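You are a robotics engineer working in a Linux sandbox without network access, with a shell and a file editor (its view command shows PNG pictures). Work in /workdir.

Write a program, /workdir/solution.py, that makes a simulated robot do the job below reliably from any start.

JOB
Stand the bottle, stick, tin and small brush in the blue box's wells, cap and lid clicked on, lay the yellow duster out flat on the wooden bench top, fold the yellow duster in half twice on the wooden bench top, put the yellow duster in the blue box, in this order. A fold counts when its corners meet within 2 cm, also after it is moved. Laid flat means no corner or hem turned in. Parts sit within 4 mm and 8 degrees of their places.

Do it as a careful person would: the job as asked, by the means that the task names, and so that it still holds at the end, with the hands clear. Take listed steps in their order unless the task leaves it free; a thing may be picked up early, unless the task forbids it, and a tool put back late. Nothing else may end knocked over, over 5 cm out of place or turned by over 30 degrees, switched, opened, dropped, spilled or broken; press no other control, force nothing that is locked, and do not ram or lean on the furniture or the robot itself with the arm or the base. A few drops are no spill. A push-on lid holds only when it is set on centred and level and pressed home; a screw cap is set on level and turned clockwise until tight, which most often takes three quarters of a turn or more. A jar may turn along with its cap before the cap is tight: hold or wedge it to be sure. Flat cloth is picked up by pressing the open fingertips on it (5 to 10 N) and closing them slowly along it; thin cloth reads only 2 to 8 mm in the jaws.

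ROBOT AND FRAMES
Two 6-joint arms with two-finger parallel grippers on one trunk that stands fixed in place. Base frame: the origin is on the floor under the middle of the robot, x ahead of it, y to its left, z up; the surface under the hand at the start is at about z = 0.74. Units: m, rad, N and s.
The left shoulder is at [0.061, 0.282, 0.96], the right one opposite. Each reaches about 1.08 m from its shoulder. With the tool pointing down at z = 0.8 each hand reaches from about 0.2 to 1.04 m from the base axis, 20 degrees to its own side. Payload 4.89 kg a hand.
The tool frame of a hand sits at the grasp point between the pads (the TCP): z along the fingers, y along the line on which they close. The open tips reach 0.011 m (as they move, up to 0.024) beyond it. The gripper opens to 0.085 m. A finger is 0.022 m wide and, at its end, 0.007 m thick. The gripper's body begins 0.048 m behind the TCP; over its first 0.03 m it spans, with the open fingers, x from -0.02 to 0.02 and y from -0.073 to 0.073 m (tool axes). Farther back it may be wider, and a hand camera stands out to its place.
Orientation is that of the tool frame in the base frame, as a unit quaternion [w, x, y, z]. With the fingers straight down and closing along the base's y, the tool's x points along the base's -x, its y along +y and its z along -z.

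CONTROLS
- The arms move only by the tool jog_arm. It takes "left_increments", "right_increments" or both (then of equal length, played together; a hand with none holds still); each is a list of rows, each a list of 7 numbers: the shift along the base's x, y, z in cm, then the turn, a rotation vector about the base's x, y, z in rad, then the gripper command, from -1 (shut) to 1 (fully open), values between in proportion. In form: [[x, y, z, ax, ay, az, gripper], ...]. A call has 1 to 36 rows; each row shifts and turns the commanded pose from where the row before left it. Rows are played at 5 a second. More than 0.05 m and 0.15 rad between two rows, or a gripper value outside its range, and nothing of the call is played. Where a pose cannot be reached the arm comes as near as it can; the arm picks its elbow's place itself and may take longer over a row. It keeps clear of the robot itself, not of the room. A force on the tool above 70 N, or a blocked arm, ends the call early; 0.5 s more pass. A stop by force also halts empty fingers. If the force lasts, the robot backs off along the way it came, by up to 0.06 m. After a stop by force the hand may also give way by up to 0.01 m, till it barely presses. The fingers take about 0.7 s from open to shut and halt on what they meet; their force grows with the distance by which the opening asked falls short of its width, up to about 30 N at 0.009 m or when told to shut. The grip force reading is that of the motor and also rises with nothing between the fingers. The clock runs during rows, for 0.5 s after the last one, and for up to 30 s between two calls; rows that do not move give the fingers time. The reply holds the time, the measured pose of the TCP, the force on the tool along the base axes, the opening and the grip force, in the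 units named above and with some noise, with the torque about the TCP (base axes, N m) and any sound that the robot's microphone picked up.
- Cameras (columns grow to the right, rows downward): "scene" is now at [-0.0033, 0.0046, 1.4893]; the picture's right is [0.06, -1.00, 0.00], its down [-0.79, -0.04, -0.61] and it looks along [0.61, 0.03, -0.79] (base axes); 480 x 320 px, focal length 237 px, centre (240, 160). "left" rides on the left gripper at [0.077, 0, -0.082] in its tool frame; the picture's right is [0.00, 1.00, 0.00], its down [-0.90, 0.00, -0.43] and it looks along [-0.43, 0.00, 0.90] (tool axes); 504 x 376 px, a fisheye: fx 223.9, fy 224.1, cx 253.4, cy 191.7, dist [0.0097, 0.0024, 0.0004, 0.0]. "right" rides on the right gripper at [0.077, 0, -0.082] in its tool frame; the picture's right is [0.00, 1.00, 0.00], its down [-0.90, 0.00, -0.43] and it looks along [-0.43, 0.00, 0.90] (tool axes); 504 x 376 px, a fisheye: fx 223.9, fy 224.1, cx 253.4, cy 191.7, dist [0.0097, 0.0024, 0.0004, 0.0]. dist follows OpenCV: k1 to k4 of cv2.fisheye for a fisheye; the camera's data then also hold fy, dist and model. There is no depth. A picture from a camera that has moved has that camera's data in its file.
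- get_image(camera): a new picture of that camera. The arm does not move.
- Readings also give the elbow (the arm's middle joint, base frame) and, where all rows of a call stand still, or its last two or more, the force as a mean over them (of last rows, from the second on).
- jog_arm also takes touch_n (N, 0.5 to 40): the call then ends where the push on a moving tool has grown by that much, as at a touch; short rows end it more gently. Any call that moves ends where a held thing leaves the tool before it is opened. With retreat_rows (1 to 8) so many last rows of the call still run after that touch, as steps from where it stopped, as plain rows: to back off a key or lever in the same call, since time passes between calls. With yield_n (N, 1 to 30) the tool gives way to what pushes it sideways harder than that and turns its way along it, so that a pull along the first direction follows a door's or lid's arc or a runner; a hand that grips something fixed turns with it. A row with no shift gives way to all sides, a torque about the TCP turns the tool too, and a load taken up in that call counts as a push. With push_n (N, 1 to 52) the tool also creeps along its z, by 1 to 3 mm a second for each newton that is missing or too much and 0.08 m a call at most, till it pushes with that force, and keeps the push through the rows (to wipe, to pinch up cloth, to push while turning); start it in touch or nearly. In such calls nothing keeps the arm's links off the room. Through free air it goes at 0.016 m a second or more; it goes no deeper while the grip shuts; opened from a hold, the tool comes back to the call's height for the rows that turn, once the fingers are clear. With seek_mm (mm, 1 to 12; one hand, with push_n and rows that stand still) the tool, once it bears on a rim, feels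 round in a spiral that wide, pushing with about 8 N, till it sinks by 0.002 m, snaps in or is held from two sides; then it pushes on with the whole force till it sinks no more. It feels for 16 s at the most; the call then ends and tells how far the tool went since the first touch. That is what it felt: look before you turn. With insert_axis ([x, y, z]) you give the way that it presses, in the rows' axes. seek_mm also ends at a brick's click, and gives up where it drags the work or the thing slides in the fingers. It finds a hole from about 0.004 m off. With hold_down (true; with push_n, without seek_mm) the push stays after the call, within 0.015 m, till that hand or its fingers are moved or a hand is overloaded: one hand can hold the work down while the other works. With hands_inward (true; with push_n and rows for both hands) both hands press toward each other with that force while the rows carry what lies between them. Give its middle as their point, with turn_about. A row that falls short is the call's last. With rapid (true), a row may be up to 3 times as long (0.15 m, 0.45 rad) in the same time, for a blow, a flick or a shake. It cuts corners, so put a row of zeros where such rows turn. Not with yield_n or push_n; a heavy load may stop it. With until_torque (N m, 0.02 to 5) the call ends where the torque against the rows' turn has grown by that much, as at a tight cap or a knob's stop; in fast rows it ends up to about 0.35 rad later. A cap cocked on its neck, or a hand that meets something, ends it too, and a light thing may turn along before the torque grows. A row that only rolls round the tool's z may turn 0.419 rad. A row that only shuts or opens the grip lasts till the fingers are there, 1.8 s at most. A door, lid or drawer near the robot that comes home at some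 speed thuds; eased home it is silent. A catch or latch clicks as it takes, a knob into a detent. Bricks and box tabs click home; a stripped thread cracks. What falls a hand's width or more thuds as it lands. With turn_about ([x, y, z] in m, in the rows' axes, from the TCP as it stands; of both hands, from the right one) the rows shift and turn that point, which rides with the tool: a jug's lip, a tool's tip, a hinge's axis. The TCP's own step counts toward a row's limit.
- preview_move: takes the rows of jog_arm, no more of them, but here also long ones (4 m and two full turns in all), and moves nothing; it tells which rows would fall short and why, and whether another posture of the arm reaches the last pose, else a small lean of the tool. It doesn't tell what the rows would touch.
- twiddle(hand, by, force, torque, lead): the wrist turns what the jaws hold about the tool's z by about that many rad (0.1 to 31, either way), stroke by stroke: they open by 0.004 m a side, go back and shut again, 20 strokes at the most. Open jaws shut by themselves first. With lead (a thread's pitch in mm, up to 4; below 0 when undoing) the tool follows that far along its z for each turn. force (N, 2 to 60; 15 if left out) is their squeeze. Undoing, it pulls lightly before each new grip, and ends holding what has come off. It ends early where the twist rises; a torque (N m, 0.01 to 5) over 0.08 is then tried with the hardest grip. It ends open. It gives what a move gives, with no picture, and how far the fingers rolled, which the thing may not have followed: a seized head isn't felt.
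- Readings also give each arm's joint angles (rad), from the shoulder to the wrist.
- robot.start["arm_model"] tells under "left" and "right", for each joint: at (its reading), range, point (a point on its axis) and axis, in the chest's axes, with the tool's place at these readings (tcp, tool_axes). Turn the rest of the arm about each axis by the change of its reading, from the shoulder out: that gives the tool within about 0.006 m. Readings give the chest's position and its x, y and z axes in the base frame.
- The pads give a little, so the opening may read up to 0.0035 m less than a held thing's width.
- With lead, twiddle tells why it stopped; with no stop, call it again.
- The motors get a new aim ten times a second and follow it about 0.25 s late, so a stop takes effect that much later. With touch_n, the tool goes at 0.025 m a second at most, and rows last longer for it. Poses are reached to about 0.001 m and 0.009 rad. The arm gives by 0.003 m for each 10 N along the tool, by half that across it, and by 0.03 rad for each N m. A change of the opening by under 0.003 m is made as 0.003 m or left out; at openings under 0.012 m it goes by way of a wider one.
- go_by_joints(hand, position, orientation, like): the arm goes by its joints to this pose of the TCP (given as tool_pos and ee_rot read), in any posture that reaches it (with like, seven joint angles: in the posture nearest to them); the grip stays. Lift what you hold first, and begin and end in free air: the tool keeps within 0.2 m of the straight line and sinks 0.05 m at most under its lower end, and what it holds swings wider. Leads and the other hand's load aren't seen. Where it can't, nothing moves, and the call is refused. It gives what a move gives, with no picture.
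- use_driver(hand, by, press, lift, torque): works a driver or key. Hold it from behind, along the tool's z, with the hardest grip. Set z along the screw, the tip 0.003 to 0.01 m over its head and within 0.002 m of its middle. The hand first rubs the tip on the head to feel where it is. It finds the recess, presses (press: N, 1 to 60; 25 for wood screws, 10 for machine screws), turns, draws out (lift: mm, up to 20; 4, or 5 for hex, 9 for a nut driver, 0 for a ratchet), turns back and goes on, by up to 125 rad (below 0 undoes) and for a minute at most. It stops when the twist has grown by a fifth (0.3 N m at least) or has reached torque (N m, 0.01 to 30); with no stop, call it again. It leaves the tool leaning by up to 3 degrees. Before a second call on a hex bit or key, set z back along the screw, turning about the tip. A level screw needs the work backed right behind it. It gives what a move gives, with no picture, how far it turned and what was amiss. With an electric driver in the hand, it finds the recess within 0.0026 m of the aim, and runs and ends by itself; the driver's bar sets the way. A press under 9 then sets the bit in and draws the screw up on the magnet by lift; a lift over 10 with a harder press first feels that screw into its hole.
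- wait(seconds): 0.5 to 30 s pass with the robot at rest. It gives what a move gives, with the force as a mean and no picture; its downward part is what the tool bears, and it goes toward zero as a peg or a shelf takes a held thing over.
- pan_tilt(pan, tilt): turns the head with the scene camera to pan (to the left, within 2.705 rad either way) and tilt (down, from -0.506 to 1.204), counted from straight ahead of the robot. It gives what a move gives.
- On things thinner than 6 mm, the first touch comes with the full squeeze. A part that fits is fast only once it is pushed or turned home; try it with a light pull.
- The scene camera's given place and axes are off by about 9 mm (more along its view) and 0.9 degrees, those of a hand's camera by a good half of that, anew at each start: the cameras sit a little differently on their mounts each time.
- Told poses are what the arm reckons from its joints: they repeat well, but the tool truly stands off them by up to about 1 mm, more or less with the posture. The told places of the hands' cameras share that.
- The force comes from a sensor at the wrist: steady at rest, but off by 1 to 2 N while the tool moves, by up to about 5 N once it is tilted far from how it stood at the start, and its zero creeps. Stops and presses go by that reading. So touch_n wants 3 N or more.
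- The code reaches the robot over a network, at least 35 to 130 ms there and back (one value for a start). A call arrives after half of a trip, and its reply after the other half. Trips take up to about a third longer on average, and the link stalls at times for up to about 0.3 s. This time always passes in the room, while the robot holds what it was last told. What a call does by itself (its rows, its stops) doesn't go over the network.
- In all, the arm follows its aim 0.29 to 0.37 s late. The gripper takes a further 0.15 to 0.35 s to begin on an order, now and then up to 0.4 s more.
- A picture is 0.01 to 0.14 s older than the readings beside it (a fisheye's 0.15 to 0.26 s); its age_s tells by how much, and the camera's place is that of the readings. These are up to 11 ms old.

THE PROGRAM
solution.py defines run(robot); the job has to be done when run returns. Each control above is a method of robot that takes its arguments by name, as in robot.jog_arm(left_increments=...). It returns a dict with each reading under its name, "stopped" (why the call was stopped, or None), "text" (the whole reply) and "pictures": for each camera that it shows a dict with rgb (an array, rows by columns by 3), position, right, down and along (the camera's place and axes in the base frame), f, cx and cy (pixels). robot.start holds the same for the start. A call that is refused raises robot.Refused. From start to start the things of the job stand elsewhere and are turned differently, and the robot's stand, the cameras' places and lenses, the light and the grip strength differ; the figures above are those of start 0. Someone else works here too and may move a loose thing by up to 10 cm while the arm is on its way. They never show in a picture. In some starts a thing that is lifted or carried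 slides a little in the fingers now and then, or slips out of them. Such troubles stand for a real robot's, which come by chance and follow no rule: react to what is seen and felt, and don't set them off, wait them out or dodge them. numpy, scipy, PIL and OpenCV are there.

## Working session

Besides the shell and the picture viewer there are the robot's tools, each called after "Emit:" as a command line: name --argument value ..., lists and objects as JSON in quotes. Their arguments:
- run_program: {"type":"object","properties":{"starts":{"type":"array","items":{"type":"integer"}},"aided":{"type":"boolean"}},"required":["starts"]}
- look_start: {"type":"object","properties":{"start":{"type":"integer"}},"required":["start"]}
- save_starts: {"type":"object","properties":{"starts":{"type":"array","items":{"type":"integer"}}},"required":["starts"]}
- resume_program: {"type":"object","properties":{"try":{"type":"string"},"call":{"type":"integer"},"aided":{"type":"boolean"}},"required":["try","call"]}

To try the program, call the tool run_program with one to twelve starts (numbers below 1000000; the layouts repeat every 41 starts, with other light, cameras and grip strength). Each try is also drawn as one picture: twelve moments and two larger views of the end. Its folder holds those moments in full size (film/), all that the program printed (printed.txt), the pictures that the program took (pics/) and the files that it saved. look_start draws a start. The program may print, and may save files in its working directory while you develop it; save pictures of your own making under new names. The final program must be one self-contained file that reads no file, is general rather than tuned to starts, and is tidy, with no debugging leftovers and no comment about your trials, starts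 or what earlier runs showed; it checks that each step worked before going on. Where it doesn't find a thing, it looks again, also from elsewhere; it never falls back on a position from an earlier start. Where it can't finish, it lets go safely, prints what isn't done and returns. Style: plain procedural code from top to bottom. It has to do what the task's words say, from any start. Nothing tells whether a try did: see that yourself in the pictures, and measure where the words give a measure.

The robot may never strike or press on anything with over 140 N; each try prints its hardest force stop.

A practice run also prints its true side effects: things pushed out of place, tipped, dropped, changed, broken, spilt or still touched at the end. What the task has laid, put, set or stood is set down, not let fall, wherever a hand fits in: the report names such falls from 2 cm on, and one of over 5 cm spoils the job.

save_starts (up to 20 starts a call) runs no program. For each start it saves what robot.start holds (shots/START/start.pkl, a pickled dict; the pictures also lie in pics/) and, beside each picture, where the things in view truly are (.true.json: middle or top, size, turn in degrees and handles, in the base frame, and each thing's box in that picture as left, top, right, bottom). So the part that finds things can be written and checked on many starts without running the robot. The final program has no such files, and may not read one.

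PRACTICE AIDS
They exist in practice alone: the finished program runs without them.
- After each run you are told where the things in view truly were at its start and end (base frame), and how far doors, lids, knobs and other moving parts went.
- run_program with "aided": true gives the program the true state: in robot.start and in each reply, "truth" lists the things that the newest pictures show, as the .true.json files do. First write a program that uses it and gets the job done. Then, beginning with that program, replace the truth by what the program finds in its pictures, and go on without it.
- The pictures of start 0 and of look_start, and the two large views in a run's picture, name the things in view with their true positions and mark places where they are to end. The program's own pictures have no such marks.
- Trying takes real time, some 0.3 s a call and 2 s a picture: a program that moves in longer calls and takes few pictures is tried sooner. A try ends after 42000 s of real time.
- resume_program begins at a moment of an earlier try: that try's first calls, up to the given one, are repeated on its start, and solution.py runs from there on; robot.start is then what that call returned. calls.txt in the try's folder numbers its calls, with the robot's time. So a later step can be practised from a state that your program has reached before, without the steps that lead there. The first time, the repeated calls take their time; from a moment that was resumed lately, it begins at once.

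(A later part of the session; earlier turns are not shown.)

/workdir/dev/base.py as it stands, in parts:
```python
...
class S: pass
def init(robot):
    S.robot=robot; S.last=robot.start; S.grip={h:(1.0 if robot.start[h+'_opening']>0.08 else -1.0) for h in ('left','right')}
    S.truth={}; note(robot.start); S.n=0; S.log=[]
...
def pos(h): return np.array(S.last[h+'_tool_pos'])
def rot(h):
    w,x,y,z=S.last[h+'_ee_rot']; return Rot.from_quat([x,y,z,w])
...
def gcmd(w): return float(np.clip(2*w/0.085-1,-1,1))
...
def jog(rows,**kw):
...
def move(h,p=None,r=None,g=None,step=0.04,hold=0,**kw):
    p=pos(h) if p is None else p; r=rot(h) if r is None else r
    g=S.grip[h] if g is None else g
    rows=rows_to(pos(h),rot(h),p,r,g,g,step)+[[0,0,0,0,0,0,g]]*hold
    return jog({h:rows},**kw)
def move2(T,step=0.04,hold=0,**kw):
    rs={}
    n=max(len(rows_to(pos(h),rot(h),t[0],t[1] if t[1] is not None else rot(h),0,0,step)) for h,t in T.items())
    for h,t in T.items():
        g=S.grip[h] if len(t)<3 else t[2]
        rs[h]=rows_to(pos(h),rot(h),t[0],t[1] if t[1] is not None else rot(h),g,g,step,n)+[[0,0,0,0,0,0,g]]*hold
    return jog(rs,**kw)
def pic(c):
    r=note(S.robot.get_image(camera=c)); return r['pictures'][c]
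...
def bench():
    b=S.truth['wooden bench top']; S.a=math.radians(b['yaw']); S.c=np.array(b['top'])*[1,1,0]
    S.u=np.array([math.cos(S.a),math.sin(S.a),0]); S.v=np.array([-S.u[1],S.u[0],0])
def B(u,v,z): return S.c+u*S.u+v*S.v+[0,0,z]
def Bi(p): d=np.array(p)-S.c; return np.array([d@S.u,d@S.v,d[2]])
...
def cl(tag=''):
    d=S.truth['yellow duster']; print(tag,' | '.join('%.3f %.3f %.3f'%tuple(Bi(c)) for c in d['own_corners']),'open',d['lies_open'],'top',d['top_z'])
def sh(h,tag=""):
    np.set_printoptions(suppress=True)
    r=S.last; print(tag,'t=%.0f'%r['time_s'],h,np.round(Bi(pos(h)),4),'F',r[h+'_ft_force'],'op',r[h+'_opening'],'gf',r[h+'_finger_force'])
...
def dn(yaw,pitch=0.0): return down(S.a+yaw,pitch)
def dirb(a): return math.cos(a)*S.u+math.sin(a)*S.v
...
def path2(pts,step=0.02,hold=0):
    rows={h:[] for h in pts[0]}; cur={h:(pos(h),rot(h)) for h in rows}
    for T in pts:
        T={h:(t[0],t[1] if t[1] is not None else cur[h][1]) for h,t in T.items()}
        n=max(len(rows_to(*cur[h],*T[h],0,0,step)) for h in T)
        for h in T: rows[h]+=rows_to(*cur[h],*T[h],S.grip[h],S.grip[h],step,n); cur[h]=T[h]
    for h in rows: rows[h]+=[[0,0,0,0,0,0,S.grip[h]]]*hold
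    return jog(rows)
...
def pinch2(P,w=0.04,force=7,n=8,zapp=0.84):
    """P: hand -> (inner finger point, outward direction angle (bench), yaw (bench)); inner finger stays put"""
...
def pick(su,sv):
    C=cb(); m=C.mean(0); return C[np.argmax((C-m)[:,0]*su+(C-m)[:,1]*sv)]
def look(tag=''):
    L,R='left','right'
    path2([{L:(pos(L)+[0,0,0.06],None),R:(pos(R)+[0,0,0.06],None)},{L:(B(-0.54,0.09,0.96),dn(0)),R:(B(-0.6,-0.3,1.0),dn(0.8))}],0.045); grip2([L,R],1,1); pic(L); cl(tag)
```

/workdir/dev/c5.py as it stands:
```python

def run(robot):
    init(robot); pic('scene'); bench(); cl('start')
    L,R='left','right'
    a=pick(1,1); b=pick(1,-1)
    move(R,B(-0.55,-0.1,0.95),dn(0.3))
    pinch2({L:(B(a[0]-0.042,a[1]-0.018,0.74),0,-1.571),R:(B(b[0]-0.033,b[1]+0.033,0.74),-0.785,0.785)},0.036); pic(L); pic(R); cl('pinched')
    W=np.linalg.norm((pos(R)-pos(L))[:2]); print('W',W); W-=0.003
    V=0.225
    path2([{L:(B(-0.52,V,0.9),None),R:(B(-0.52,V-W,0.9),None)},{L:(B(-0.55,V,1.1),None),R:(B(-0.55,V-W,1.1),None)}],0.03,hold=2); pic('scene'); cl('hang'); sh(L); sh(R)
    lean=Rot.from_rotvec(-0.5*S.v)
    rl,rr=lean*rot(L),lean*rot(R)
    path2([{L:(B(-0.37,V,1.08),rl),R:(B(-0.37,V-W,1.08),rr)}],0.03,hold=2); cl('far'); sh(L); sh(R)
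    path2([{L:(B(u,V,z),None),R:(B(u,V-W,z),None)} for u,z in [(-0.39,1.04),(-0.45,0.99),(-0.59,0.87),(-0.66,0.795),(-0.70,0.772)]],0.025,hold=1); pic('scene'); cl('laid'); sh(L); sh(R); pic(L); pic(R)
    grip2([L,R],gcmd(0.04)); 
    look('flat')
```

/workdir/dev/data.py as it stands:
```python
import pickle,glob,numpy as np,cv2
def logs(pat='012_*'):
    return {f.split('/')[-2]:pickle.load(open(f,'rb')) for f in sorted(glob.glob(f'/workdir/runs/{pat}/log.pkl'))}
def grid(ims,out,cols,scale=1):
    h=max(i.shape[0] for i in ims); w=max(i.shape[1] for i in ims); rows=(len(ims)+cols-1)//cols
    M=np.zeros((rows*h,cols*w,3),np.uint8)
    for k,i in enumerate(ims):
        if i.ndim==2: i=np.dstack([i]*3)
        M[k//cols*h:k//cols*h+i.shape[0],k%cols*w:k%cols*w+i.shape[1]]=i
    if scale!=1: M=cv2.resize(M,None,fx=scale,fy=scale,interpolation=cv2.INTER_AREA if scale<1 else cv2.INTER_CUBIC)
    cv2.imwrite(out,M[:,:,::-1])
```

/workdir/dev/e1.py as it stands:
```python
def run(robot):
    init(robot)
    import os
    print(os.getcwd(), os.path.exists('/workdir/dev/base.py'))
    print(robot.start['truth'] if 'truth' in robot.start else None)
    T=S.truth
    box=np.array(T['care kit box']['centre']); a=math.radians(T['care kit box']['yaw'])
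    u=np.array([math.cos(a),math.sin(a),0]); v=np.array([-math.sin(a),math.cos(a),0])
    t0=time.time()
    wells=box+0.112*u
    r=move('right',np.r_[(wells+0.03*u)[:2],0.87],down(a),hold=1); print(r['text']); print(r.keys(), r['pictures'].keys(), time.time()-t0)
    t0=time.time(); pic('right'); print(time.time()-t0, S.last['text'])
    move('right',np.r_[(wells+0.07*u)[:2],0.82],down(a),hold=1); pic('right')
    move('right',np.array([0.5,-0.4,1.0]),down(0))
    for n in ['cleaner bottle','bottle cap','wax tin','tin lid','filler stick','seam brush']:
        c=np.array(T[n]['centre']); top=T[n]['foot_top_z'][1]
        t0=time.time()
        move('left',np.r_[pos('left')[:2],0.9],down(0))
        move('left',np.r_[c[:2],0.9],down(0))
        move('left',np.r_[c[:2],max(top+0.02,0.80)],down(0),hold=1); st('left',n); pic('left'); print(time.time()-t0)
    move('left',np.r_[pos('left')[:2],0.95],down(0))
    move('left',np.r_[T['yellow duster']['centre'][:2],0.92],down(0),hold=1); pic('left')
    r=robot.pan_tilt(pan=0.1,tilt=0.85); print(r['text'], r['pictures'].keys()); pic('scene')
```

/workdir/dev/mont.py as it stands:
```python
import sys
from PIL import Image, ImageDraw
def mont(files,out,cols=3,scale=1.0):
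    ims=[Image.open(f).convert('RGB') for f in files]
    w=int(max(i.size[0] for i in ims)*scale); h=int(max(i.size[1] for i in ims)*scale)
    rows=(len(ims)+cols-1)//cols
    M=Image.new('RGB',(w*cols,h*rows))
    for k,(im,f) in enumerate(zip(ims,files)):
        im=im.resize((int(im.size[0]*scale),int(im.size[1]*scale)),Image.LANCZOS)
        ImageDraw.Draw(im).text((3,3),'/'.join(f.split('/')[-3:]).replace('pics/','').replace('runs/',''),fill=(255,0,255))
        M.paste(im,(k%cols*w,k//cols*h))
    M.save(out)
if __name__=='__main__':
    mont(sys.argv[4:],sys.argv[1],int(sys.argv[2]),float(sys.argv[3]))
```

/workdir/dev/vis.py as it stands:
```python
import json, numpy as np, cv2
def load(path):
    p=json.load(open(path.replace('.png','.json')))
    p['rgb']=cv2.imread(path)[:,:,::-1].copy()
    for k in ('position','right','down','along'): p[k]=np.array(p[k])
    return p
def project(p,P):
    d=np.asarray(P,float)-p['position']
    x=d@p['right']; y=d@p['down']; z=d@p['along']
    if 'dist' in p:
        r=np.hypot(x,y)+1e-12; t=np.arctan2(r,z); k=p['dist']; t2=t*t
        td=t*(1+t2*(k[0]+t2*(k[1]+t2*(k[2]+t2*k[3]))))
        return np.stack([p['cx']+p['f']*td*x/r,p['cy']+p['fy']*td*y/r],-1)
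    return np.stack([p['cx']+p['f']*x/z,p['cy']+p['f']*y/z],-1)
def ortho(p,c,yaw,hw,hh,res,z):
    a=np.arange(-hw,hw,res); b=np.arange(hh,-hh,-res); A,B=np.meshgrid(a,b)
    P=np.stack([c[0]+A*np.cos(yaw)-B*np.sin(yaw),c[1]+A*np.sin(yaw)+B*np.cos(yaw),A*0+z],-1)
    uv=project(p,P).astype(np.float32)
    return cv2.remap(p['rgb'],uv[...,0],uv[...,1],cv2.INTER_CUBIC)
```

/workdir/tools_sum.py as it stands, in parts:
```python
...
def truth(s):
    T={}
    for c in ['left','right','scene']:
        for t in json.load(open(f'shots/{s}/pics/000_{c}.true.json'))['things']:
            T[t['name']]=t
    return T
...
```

View /tmp/m.png

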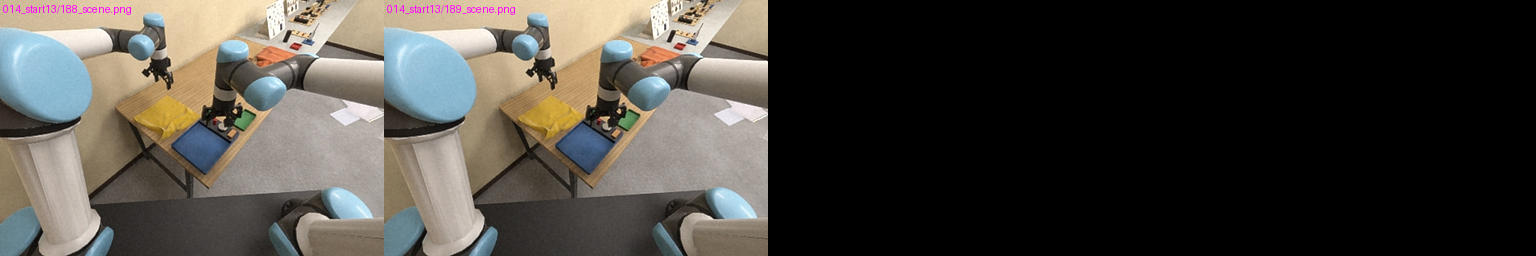

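```bash
cd /workdir && python3 - <<'E'
s=open('dev/base.py').read()
s=s.replace("b=S.truth['wooden bench top']; S.a","b=S.truth.get('wooden bench top',{'yaw':-45,'top':[1.029,-0.343,0.74]}); S.a")
open('dev/base.py','w').write(s)
E
cat dev/base.py dev/c5.py > solution.py
```

```text
(no output)
```

Emit:
resume_program --try "runs/013_start13" --call 153 --aided true

```text
start 13: the program ran to its end; ended at 265 s after 21 calls; force stops 0; side effects: none; picture: runs/015_start13/film.png
truly, at the start (base frame, m): cleaner bottle middle [0.48, 0.116, 0.79], turned -97.0 degrees; filler stick middle [0.649, -0.08, 0.769], turned 32.0 degrees; wax tin middle [0.769, 0.101, 0.759], turned 51.0 degrees; seam brush middle [0.683, -0.026, 0.757], turned 1.0 degrees; bottle cap middle [0.552, 0.162, 0.753], turned -112.0 degrees; tin lid middle [0.771, -0.266, 0.745], turned -127.0 degrees; yellow duster middle [0.631, 0.104, 0.757], its own corners [[0.654, 0.16, 0.75], [0.726, 0.146, 0.744], [0.559, 0.045, 0.741], [0.534, 0.107, 0.741]], 26% lying open; wooden bench top top [1.029, -0.343, 0.74], turned -45.0 degrees; blue box top [0.436, -0.082, 0.744], turned -45.0 degrees; green tray middle [0.601, -0.361, 0.752], turned -45.0 degrees; care kit box middle [0.463, -0.11, 0.756], turned -45.0 degrees
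truly, at the end (base frame, m): cleaner bottle middle [0.601, -0.133, 0.804], turned -7.0 degrees; filler stick middle [0.564, -0.169, 0.783], turned 123.0 degrees; wax tin middle [0.526, -0.208, 0.773], turned 52.0 degrees; seam brush middle [0.483, -0.251, 0.771], turned -45.0 degrees; bottle cap middle [0.601, -0.133, 0.846], turned -24.0 degrees; tin lid middle [0.526, -0.208, 0.79], turned -32.0 degrees; yellow duster middle [0.682, 0.127, 0.743], its own corners [[0.664, -0.085, 0.745], [0.885, 0.124, 0.751], [0.719, 0.314, 0.743], [0.529, 0.105, 0.741]], 80% lying open; wooden bench top top [1.029, -0.343, 0.74], turned -45.0 degrees; blue box top [0.436, -0.082, 0.744], turned -45.0 degrees; care kit box middle [0.463, -0.11, 0.756], turned -45.0 degrees; green tray middle [0.601, -0.361, 0.752], turned -45.0 degrees
start -0.738 -0.030 0.741 | -0.730 0.194 0.744 | -0.439 0.218 0.741 | -0.437 -0.092 0.741 open 0.84 top 0.782
pinched t=241 left [-0.4808  0.2008  0.7656] F [0.6, -1.7, 6.2] op 0.0018 gf 38.9
pinched t=246 right [-0.469  -0.0598  0.7654] F [-0.7, -2.6, 6.9] op 0.0018 gf 43.8
pinched -0.735 -0.032 0.741 | -0.733 0.194 0.741 | -0.481 0.219 0.740 | -0.458 -0.065 0.740 open 0.8 top 0.78
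W 0.26077534392653
hang -0.578 -0.051 0.799 | -0.543 0.235 0.816 | -0.549 0.244 1.074 | -0.544 -0.034 1.063 open 0.16 top 1.086
 t=249 left [-0.55    0.2251  1.0996] F [0.0, -0.2, -0.5] op 0.0018 gf 39.2
 t=249 right [-0.5509 -0.0327  1.0969] F [0.1, -0.3, -0.3] op 0.0018 gf 44.3
far -0.404 -0.045 0.776 | -0.372 0.240 0.797 | -0.357 0.245 1.057 | -0.346 -0.037 1.057 open 0.19 top 1.078
 t=252 left [-0.3695  0.2254  1.0799] F [0.7, 1.0, 1.3] op 0.0018 gf 38.7
 t=252 right [-0.3693 -0.0332  1.0803] F [0.5, 1.0, 1.7] op 0.0018 gf 44.3
laid -0.441 -0.076 0.743 | -0.433 0.228 0.751 | -0.688 0.244 0.750 | -0.677 -0.037 0.749 open 0.8 top 0.774
 t=257 left [-0.7004  0.2246  0.7725] F [1.1, 0.7, 1.9] op 0.0018 gf 39.0
 t=257 right [-0.7007 -0.0325  0.7715] F [1.2, 0.9, 1.2] op 0.0018 gf 44.1
flat -0.441 -0.076 0.745 | -0.432 0.228 0.751 | -0.684 0.245 0.743 | -0.670 -0.037 0.741 open 0.8 top 0.765
```

```bash
cd /workdir; python3 dev/mont.py /tmp/m.png 4 0.8 $(ls runs/015_start13/pics/*.png | tail -8)
```

```text
(no output)
```

View /tmp/m.png

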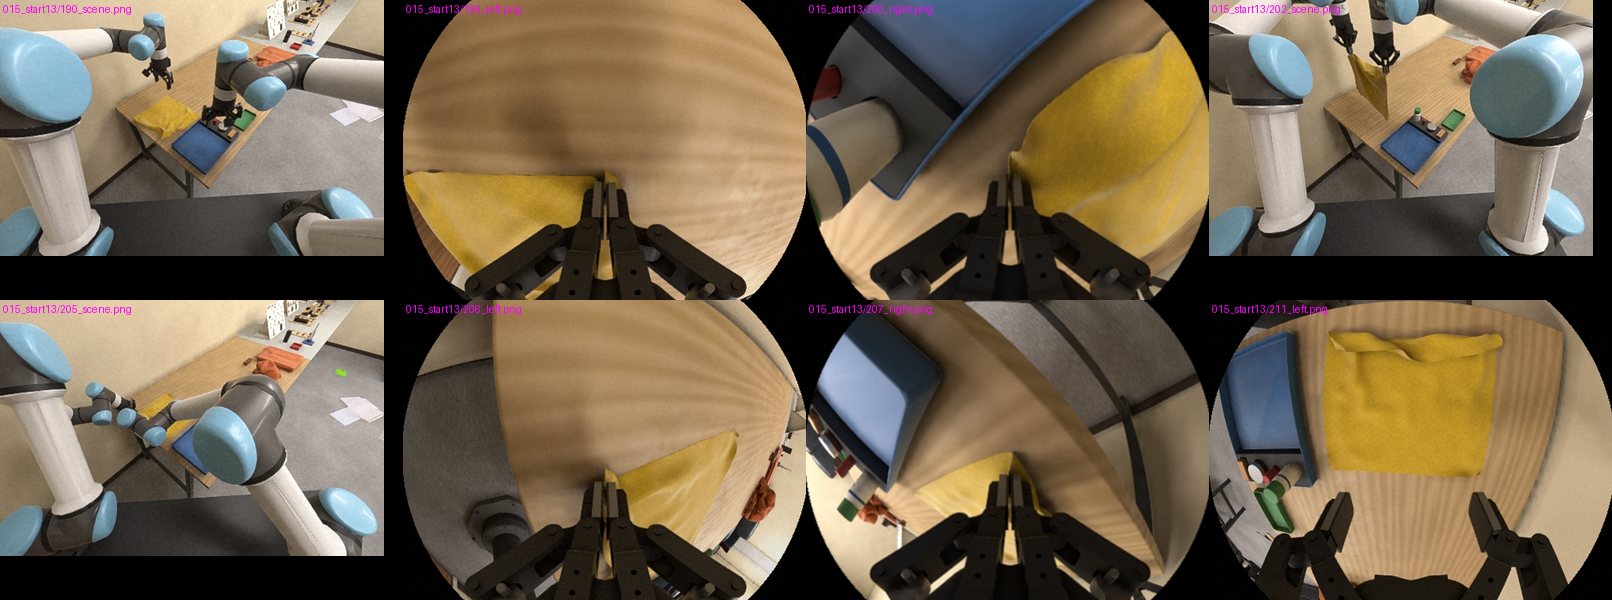

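```bash
cd /workdir && python3 - <<'E'
from PIL import Image
a=Image.open('runs/015_start13/pics/211_left.png').crop((130,20,390,240)).resize((780,660),Image.LANCZOS)
b=Image.open('runs/013_start13/pics/186_left.png').crop((120,15,380,235)).resize((780,660),Image.LANCZOS)
M=Image.new('RGB',(1560,660)); M.paste(a,(0,0)); M.paste(b,(780,0)); M.save('/tmp/m.png')
E
```

```text
(no output)
```

View /tmp/m.png

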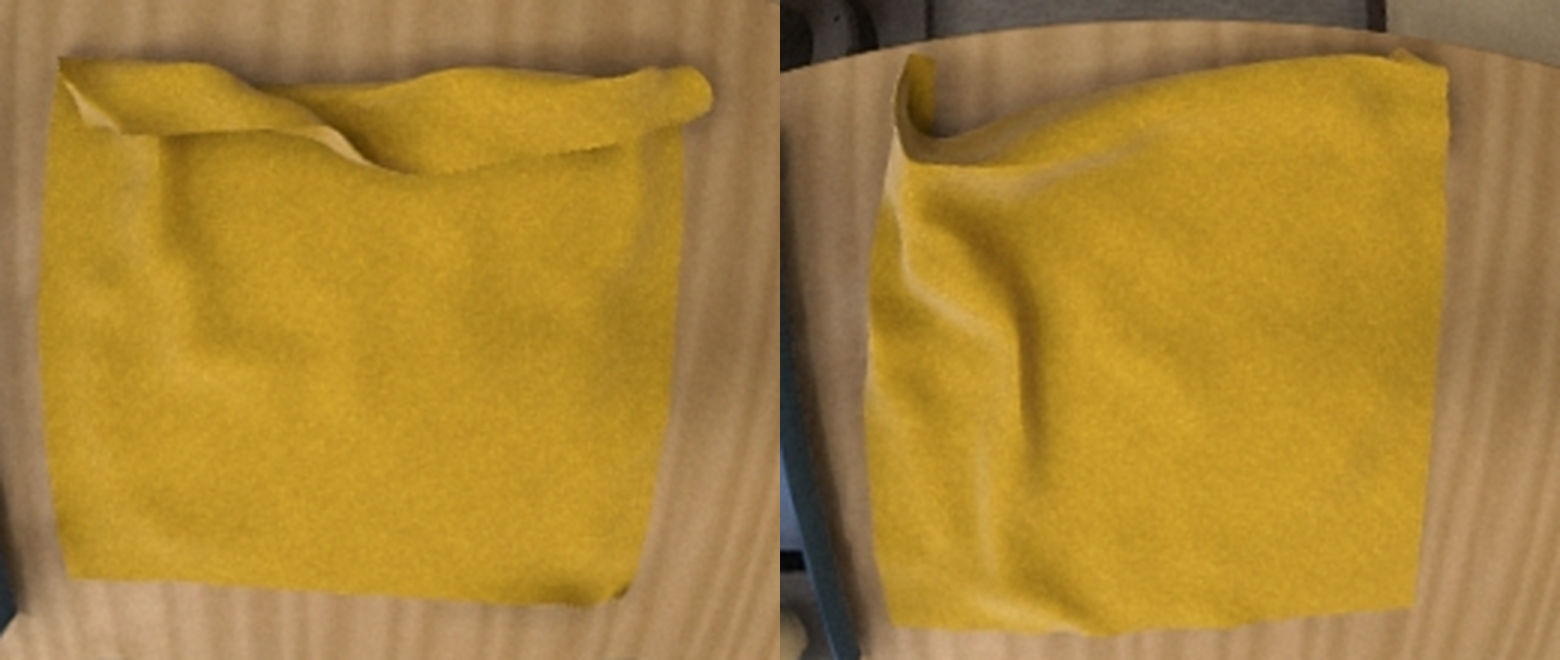

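```bash
cd /workdir && cat > dev/c6.py <<'E'

def run(robot):
    init(robot); pic('scene'); bench(); cl('start')
    L,R='left','right'
    a=pick(1,1); b=pick(1,-1)
    move(R,B(-0.55,-0.05,0.95),dn(0.0))
    pinch2({L:(B(a[0]-0.010,a[1]-0.030,0.74),1.571,0),R:(B(b[0]-0.012,b[1]+0.030,0.74),-1.571,0)},0.03); pic(L); pic(R); cl('pinched')
    W=np.linalg.norm((pos(R)-pos(L))[:2]); print('W',W); W-=0.001
    V=0.215
    path2([{L:(B(u,V,z),None),R:(B(u,V-W,z),None)} for u,z in [(-0.5,0.9),(-0.62,1.09),(-0.79,1.09)]],0.04,hold=2); pic('scene'); cl('hang'); sh(L); sh(R)
    path2([{L:(B(u,V,z),None),R:(B(u,V-W,z),None)} for u,z in [(-0.79,0.88),(-0.74,0.82)]],0.03); pic('scene'); cl('low')
    path2([{L:(B(u,V,z),None),R:(B(u,V-W,z),None)} for u,z in [(-0.50,0.79),(-0.435,0.768)]],0.025,hold=1); pic('scene'); cl('laid'); sh(L); sh(R); pic(L)
    n=5
    jog({h:[[*(100*0.016/n*s*S.v),0,0,0,-1+(gcmd(0.032)+1)*(i+1)/n] for i in range(n)]+[[0,0,0,0,0,0,gcmd(0.032)]] for h,s in((L,1),(R,-1))}); cl('open')
    look('flat')
E
cat dev/base.py dev/c6.py > solution.py; tail -1 runs/015_start13/calls.txt
```

```text
174 265.4 s get_image
```

Emit:
resume_program --try "runs/015_start13" --call 174 --aided true

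```text
start 13: the program ran to its end; ended at 298 s after 21 calls; force stops 0; side effects: none; picture: runs/016_start13/film.png
truly, at the start (base frame, m): cleaner bottle middle [0.48, 0.116, 0.79], turned -97.0 degrees; filler stick middle [0.649, -0.08, 0.769], turned 32.0 degrees; wax tin middle [0.769, 0.101, 0.759], turned 51.0 degrees; seam brush middle [0.683, -0.026, 0.757], turned 1.0 degrees; bottle cap middle [0.552, 0.162, 0.753], turned -112.0 degrees; tin lid middle [0.771, -0.266, 0.745], turned -127.0 degrees; yellow duster middle [0.631, 0.104, 0.757], its own corners [[0.654, 0.16, 0.75], [0.726, 0.146, 0.744], [0.559, 0.045, 0.741], [0.534, 0.107, 0.741]], 26% lying open; wooden bench top top [1.029, -0.343, 0.74], turned -45.0 degrees; blue box top [0.436, -0.082, 0.744], turned -45.0 degrees; green tray middle [0.601, -0.361, 0.752], turned -45.0 degrees; care kit box middle [0.463, -0.11, 0.756], turned -45.0 degrees
truly, at the end (base frame, m): cleaner bottle middle [0.601, -0.133, 0.804], turned -7.0 degrees; filler stick middle [0.564, -0.169, 0.783], turned 123.0 degrees; wax tin middle [0.526, -0.208, 0.773], turned 52.0 degrees; seam brush middle [0.483, -0.251, 0.771], turned -45.0 degrees; bottle cap middle [0.601, -0.133, 0.846], turned -24.0 degrees; tin lid middle [0.526, -0.208, 0.79], turned -32.0 degrees; yellow duster middle [0.695, 0.136, 0.741], its own corners [[0.697, -0.079, 0.744], [0.891, 0.126, 0.749], [0.707, 0.354, 0.747], [0.489, 0.142, 0.759]], 95% lying open; wooden bench top top [1.029, -0.343, 0.74], turned -45.0 degrees; blue box top [0.436, -0.082, 0.744], turned -45.0 degrees; care kit box middle [0.463, -0.11, 0.756], turned -45.0 degrees; green tray middle [0.601, -0.361, 0.752], turned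 -45.0 degrees
start -0.441 -0.076 0.745 | -0.432 0.228 0.751 | -0.684 0.245 0.743 | -0.670 -0.037 0.741 open 0.8 top 0.765
pinched t=276 left [-0.4416  0.2009  0.7658] F [2.1, 2.0, 7.6] op 0.0021 gf 12.1
pinched t=281 right [-0.4523 -0.0459  0.7655] F [-1.4, -2.2, 6.9] op 0.0018 gf 25.8
pinched -0.436 -0.046 0.751 | -0.441 0.202 0.741 | -0.657 0.257 0.745 | -0.663 -0.035 0.741 open 0.77 top 0.766
W 0.24679313199519962
hang -0.774 -0.030 1.073 | -0.788 0.216 1.065 | -0.843 0.238 0.790 | -0.771 -0.057 0.801 open 0.2 top 1.078
 t=285 left [-0.7896  0.2148  1.0897] F [0.0, 0.0, 0.2] op 0.0021 gf 11.7
 t=285 right [-0.7898 -0.0302  1.0873] F [0.3, -0.5, 0.6] op 0.0018 gf 25.9
low -0.723 -0.030 0.806 | -0.738 0.216 0.794 | -0.813 0.233 0.522 | -0.752 -0.060 0.532 open 0.22 top 0.811
laid -0.420 -0.031 0.754 | -0.434 0.216 0.744 | -0.721 0.265 0.747 | -0.725 -0.040 0.759 open 0.93 top 0.759
 t=291 left [-0.435   0.2145  0.7689] F [-0.4, 0.6, 0.3] op 0.0021 gf 11.8
 t=291 right [-0.4356 -0.0311  0.7685] F [-0.5, 0.5, 0.1] op 0.0018 gf 25.8
open -0.421 -0.048 0.744 | -0.429 0.234 0.749 | -0.721 0.265 0.747 | -0.725 -0.039 0.759 open 0.95 top 0.759
flat -0.421 -0.048 0.744 | -0.429 0.234 0.749 | -0.721 0.265 0.747 | -0.725 -0.039 0.759 open 0.95 top 0.759
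```

```bash
cd /workdir; python3 dev/mont.py /tmp/m.png 4 0.8 $(ls runs/016_start13/pics/*.png | tail -7)
```

```text
(no output)
```

View /tmp/m.png

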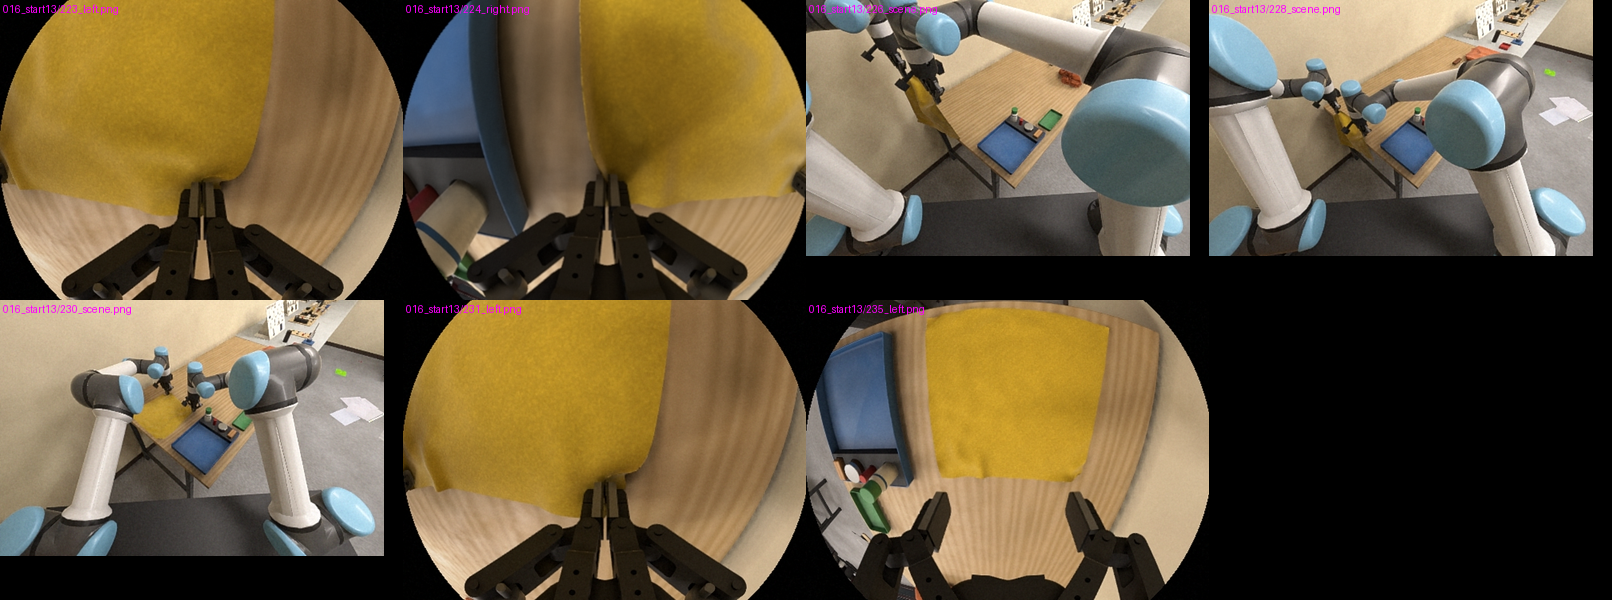

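```bash
cd /workdir
tail -1 runs/016_start13/calls.txt; python3 - <<'E'
import sys; sys.path.insert(0,'dev')
from vis import *
import glob, math
p=load(sorted(glob.glob('runs/016_start13/pics/*left.png'))[-1])
a=-math.pi/4; u=np.array([math.cos(a),math.sin(a)]); v=np.array([-u[1],u[0]])
c=np.array([1.029,-0.343])-0.58*u+0.10*v
o=ortho(p,c,a,0.2,0.2,0.0006,0.742)
s=load(sorted(glob.glob('runs/016_start13/pics/*scene.png'))[-1])
f=cv2.imread(sorted(glob.glob('runs/016_start13/film/*.png'))[-1]); print(f.shape, sorted(glob.glob('runs/016_start13/film/*'))[-3:])
f=cv2.resize(f,None,fx=o.shape[0]/f.shape[0],fy=o.shape[0]/f.shape[0])
cv2.imwrite('/tmp/m.png',np.hstack([o[:,:,::-1],f[:o.shape[0]]]))
E
```

```text
195 298.1 s get_image
(400, 640, 3) ['runs/016_start13/film/09_291s.png', 'runs/016_start13/film/10_291s.png', 'runs/016_start13/film/11_298s.png']
```

View /tmp/m.png

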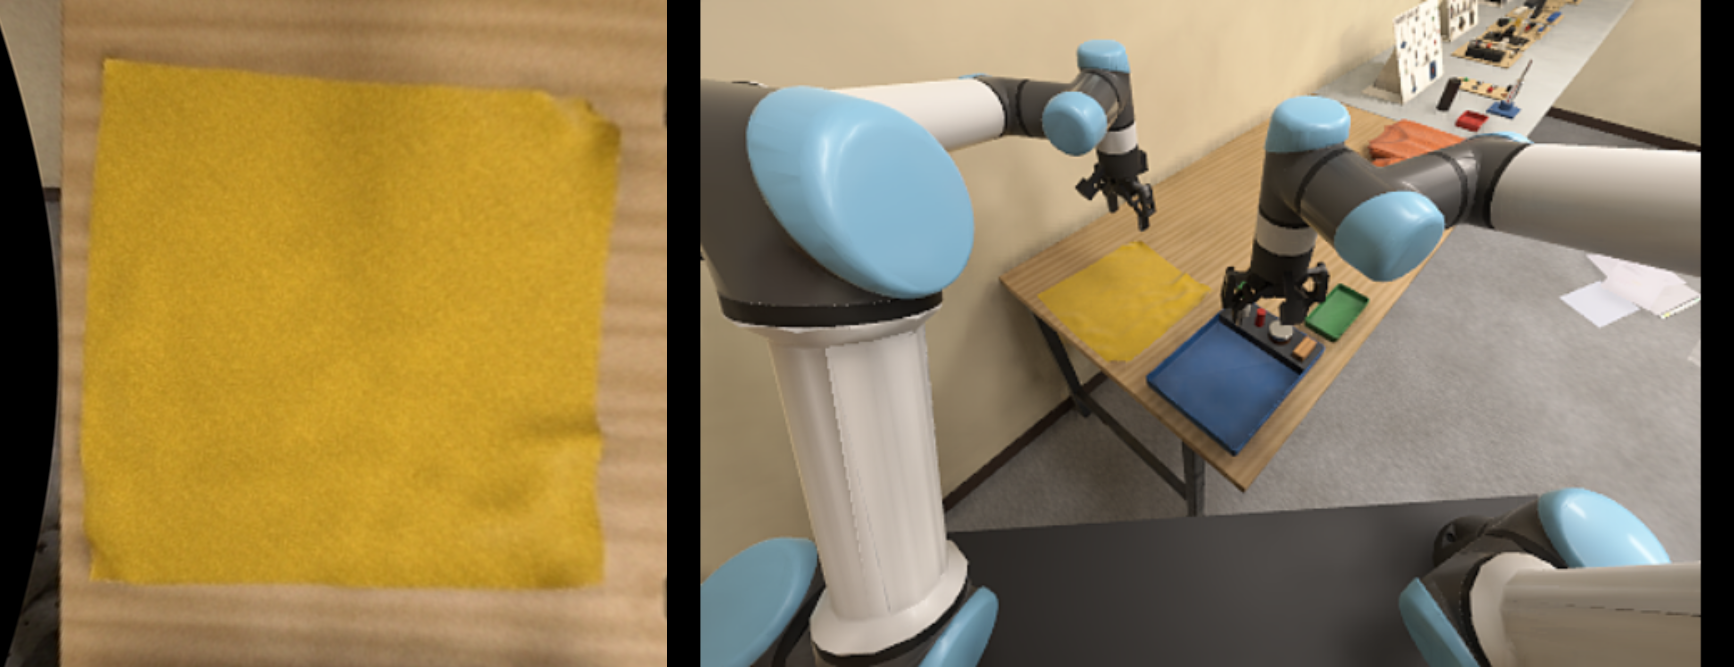

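```bash
cd /workdir && cat >> dev/base.py <<'E'
def att(yaw,lean_dir,amt):
    d=dirb(lean_dir); return Rot.from_rotvec(amt*np.array([d[1],-d[0],0]))*dn(yaw)
def tp(p,R): return (np.asarray(p)-0.0236*R.as_matrix()[:,2],R)
def tipb(h): return np.round(Bi(pos(h)+0.0236*rot(h).as_matrix()[:,2]),4)
def spread(sides,w=0.032,n=5,**kw):
    return jog({h:[[*(100*w/2/n*d),0,0,0,-1+(gcmd(w)+1)*(i+1)/n] for i in range(n)]+[[0,0,0,0,0,0,gcmd(w)]] for h,d in sides.items()},**kw)
E
cat > dev/c7.py <<'E'

def run(robot):
    init(robot); pic('scene'); bench(); cl('start')
    L,R='left','right'
    a=pick(1,1); b=pick(1,-1); na=pick(-1,1); nb=pick(-1,-1)
    move(R,B(-0.55,-0.05,0.95),dn(0.0))
    pinch2({L:(B(a[0]-0.006,a[1]-0.022,0.74),1.571,0),R:(B(b[0]-0.012,b[1]+0.026,0.74),-1.571,0)},0.026); cl('pinched')
    s={L:tipb(L),R:tipb(R)}; W=np.linalg.norm((s[L]-s[R])[:2]); print('W',W)
    m=(na+nb)/2; e=(na-nb)[:2]; e/=np.linalg.norm(e)
    g={L:m[:2]+e*W/2+[0.004,0],R:m[:2]-e*W/2+[0.004,0]}
    pts=[]
    for f,z,l in [(0.04,0.03,0.1),(0.2,0.08,0.35),(0.5,0.11,0.7),(0.8,0.07,1.0),(0.95,0.035,1.1),(1.0,0.016,1.1)]:
        pts.append({h:tp(B(*(s[h][:2]+(g[h]-s[h][:2])*f),0.74+z),att(0,0,l)) for h in s})
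    path2(pts,0.025,hold=1); pic(L); pic(R); pic('scene'); cl('folded'); print(tipb(L),tipb(R),g); sh(L); sh(R)
    spread({L:S.v,R:-S.v},0.03); pic(L); cl('open')
    path2([{h:(pos(h)-0.035*S.u+[0,0,0.004],None) for h in s}],0.015); pic(L); cl('out')
    look('fold1')
E
cat dev/base.py dev/c7.py > solution.py
cat > dev/top.py <<'E'
import sys,glob,math; sys.path.insert(0,'/workdir/dev')
from vis import *
from data import grid
a=-math.pi/4; u=np.array([math.cos(a),math.sin(a)]); v=np.array([-u[1],u[0]])
run=sys.argv[1]; n=int(sys.argv[2]); vc=float(sys.argv[3]) if len(sys.argv)>3 else 0.10
fs=sorted(glob.glob(f'/workdir/runs/{run}*/pics/*.png'))[-n:]
p=load(fs[-1]); c=np.array([1.029,-0.343])-0.58*u+vc*v
ims=[load(f)['rgb'] for f in fs]+[ortho(p,c,a,0.2,0.188,0.001,0.742)]
grid(ims,'/tmp/m.png',4 if n>5 else 3,0.8)
E
```

```text
(no output)
```

Emit:
resume_program --try "runs/016_start13" --call 195 --aided true

```text
start 13: the program ran to its end; ended at 327 s after 19 calls; force stops 0; side effects: none; picture: runs/017_start13/film.png
truly, at the start (base frame, m): cleaner bottle middle [0.48, 0.116, 0.79], turned -97.0 degrees; filler stick middle [0.649, -0.08, 0.769], turned 32.0 degrees; wax tin middle [0.769, 0.101, 0.759], turned 51.0 degrees; seam brush middle [0.683, -0.026, 0.757], turned 1.0 degrees; bottle cap middle [0.552, 0.162, 0.753], turned -112.0 degrees; tin lid middle [0.771, -0.266, 0.745], turned -127.0 degrees; yellow duster middle [0.631, 0.104, 0.757], its own corners [[0.654, 0.16, 0.75], [0.726, 0.146, 0.744], [0.559, 0.045, 0.741], [0.534, 0.107, 0.741]], 26% lying open; wooden bench top top [1.029, -0.343, 0.74], turned -45.0 degrees; blue box top [0.436, -0.082, 0.744], turned -45.0 degrees; green tray middle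 [0.601, -0.361, 0.752], turned -45.0 degrees; care kit box middle [0.463, -0.11, 0.756], turned -45.0 degrees
truly, at the end (base frame, m): cleaner bottle middle [0.601, -0.133, 0.804], turned -7.0 degrees; filler stick middle [0.564, -0.169, 0.783], turned 123.0 degrees; wax tin middle [0.526, -0.208, 0.773], turned 52.0 degrees; seam brush middle [0.483, -0.251, 0.771], turned -45.0 degrees; bottle cap middle [0.601, -0.133, 0.846], turned -24.0 degrees; tin lid middle [0.526, -0.208, 0.79], turned -32.0 degrees; yellow duster middle [0.64, 0.199, 0.743], its own corners [[0.478, 0.167, 0.747], [0.695, 0.342, 0.744], [0.713, 0.348, 0.747], [0.487, 0.133, 0.751]], 50% lying open; wooden bench top top [1.029, -0.343, 0.74], turned -45.0 degrees; blue box top [0.436, -0.082, 0.744], turned -45.0 degrees; care kit box middle [0.463, -0.11, 0.756], turned -45.0 degrees; green tray middle [0.601, -0.361, 0.752], turned -45.0 degrees
start -0.421 -0.048 0.744 | -0.429 0.234 0.749 | -0.721 0.265 0.747 | -0.725 -0.039 0.759 open 0.95 top 0.759
pinched t=309 left [-0.4352  0.2141  0.7657] F [2.1, 1.9, 7.5] op 0.001 gf 43.7
pinched t=314 right [-0.4331 -0.0231  0.7656] F [-1.3, -2.6, 7.2] op 0.0018 gf 43.5
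pinched -0.422 -0.028 0.740 | -0.435 0.214 0.741 | -0.711 0.266 0.746 | -0.711 -0.040 0.758 open 0.91 top 0.758
W 0.2372084315533493
folded -0.708 -0.011 0.772 | -0.716 0.235 0.754 | -0.712 0.265 0.746 | -0.717 -0.042 0.756 open 0.47 top 0.777
[-0.7173  0.232   0.7555] [-0.7215 -0.0051  0.7539] {'left': array([-0.71700835,  0.23172976]), 'right': array([-0.72031791, -0.00545559])}
 t=318 left [-0.7384  0.2319  0.7662] F [2.3, 1.7, 2.9] op 0.001 gf 43.6
 t=318 right [-0.7425 -0.0051  0.7647] F [1.6, 1.2, 5.6] op 0.0018 gf 43.7
open -0.720 -0.021 0.771 | -0.718 0.243 0.758 | -0.712 0.265 0.746 | -0.719 -0.047 0.750 open 0.47 top 0.775
out -0.750 -0.029 0.747 | -0.721 0.248 0.744 | -0.712 0.265 0.747 | -0.720 -0.047 0.751 open 0.5 top 0.757
fold1 -0.750 -0.029 0.747 | -0.721 0.248 0.744 | -0.712 0.265 0.747 | -0.720 -0.047 0.751 open 0.5 top 0.757
```

```bash
cd /workdir; ls runs | tail -1; tail -1 runs/017*/calls.txt; python3 dev/top.py 017 7
```

```text
017_start13
214 327.1 s get_image
```

View /tmp/m.png

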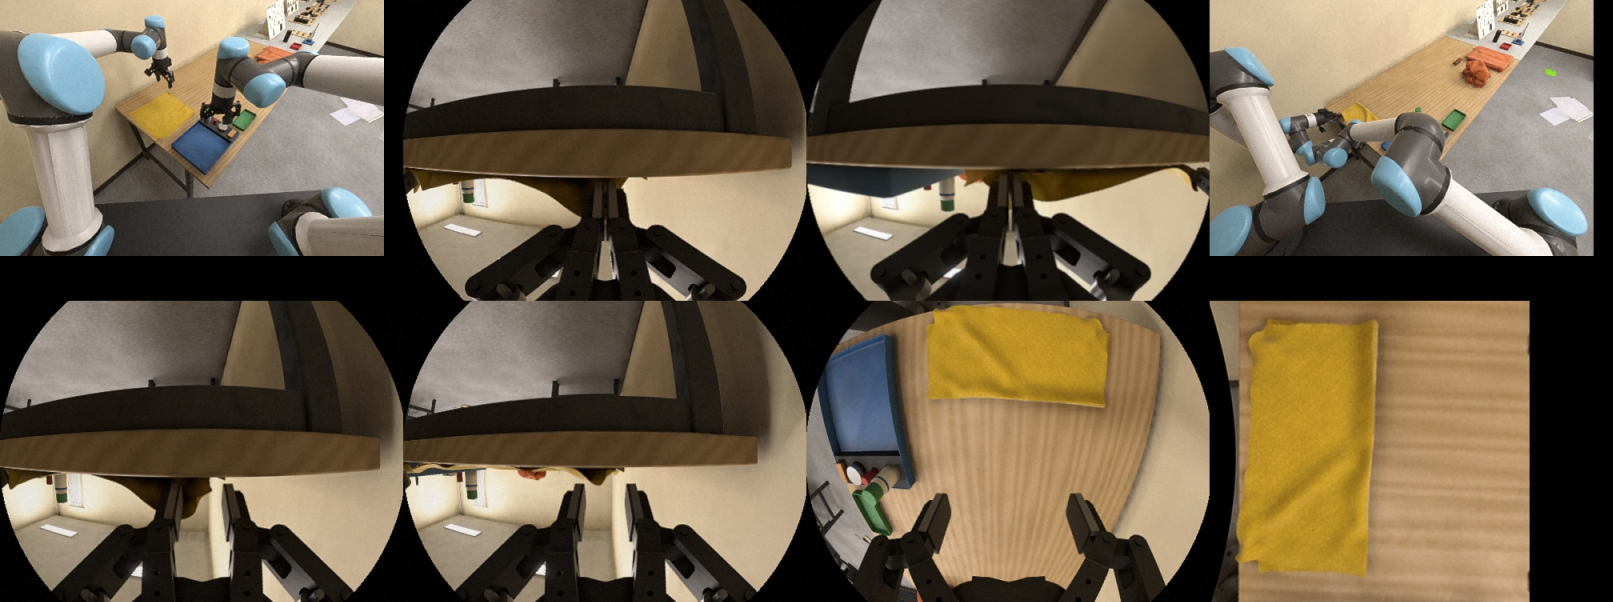

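```bash
cd /workdir
cat > dev/c8.py <<'E'

def run(robot):
    init(robot); pic('scene'); bench(); cl('start')
    L,R='left','right'
    move2({R:(B(-0.45,-0.40,1.0),dn(0.8)),L:(B(-0.65,0.2,0.9),dn(-1.0))})
    pinch2({L:(B(-0.68,0.243,0.74),0,-1.571)},0.03); cl('pinched'); pic(L)
    s=tipb(L); g=np.array([-0.688,-0.022])
    pts=[]
    for f,z,l in [(0.04,0.03,0.1),(0.2,0.09,0.3),(0.5,0.12,0.6)]:
        pts.append({L:tp(B(*(s[:2]+(g-s[:2])*f),0.74+z),att(-1.571,1.571,l))})
    path2(pts,0.025,hold=1); pic(L); pic('scene'); cl('mid'); pts=[]
    for f,z,l in [(0.8,0.08,0.8),(0.95,0.045,0.85),(1.0,0.02,0.85)]:
        pts.append({L:tp(B(*(s[:2]+(g-s[:2])*f),0.74+z),att(-1.571,1.571,l))})
    path2(pts,0.025,hold=1); pic(L); pic('scene'); cl('folded'); print(tipb(L)); sh(L)
    spread({L:S.u},0.03); cl('open')
    path2([{L:(pos(L)-0.03*S.v+[0,0,0.022],None)}],0.015); pic(L); cl('out')
    look('fold2')
E
cat dev/base.py dev/c8.py > solution.py
```

```text
(no output)
```

Emit:
resume_program --try "runs/017_start13" --call 214 --aided true

```text
start 13: the program ran to its end; ended at 352 s after 19 calls; force stops 0; side effects: none; picture: runs/018_start13/film.png
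truly, at the start (base frame, m): cleaner bottle middle [0.48, 0.116, 0.79], turned -97.0 degrees; filler stick middle [0.649, -0.08, 0.769], turned 32.0 degrees; wax tin middle [0.769, 0.101, 0.759], turned 51.0 degrees; seam brush middle [0.683, -0.026, 0.757], turned 1.0 degrees; bottle cap middle [0.552, 0.162, 0.753], turned -112.0 degrees; tin lid middle [0.771, -0.266, 0.745], turned -127.0 degrees; yellow duster middle [0.631, 0.104, 0.757], its own corners [[0.654, 0.16, 0.75], [0.726, 0.146, 0.744], [0.559, 0.045, 0.741], [0.534, 0.107, 0.741]], 26% lying open; wooden bench top top [1.029, -0.343, 0.74], turned -45.0 degrees; blue box top [0.436, -0.082, 0.744], turned -45.0 degrees; green tray middle [0.601, -0.361, 0.752], turned -45.0 degrees; care kit box middle [0.463, -0.11, 0.756], turned -45.0 degrees
truly, at the end (base frame, m): cleaner bottle middle [0.601, -0.133, 0.804], turned -7.0 degrees; filler stick middle [0.564, -0.169, 0.783], turned 123.0 degrees; wax tin middle [0.526, -0.208, 0.773], turned 52.0 degrees; seam brush middle [0.483, -0.251, 0.771], turned -45.0 degrees; bottle cap middle [0.601, -0.133, 0.846], turned -24.0 degrees; tin lid middle [0.526, -0.208, 0.79], turned -32.0 degrees; yellow duster middle [0.639, 0.201, 0.743], its own corners [[0.478, 0.165, 0.747], [0.686, 0.345, 0.745], [0.706, 0.352, 0.747], [0.489, 0.133, 0.752]], 50% lying open; wooden bench top top [1.029, -0.343, 0.74], turned -45.0 degrees; blue box top [0.436, -0.082, 0.744], turned -45.0 degrees; care kit box middle [0.463, -0.11, 0.756], turned -45.0 degrees; green tray middle [0.601, -0.361, 0.752], turned -45.0 degrees
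start -0.750 -0.029 0.747 | -0.721 0.248 0.744 | -0.712 0.265 0.747 | -0.720 -0.047 0.751 open 0.5 top 0.757
pinched t=337 left [-0.6782  0.2436  0.766 ] F [1.4, -1.3, 5.5] op 0.0003 gf 0.8
pinched -0.749 -0.030 0.747 | -0.721 0.237 0.756 | -0.718 0.262 0.748 | -0.718 -0.045 0.752 open 0.49 top 0.77
STOP stopped in row 3 (left hand): the held thing left the tool; the commanded pose is now the measured one
mid -0.749 -0.030 0.747 | -0.729 0.244 0.745 | -0.720 0.263 0.747 | -0.718 -0.045 0.752 open 0.5 top 0.759
folded -0.749 -0.030 0.747 | -0.729 0.244 0.745 | -0.720 0.263 0.747 | -0.718 -0.045 0.752 open 0.5 top 0.759
[-0.688  -0.0224  0.7595]
 t=342 left [-0.688  -0.04    0.7752] F [-0.8, 1.6, 0.9] op 0.0003 gf 0.1
open -0.749 -0.030 0.747 | -0.729 0.244 0.745 | -0.720 0.263 0.747 | -0.718 -0.045 0.752 open 0.5 top 0.759
out -0.749 -0.030 0.747 | -0.729 0.244 0.745 | -0.720 0.263 0.747 | -0.718 -0.045 0.752 open 0.5 top 0.759
fold2 -0.749 -0.030 0.747 | -0.729 0.244 0.745 | -0.720 0.263 0.747 | -0.718 -0.045 0.752 open 0.5 top 0.759
```

```bash
cd /workdir; ls runs | tail -1; tail -1 runs/018*/calls.txt; python3 dev/top.py 018 7
```

```text
018_start13
233 351.9 s get_image
```

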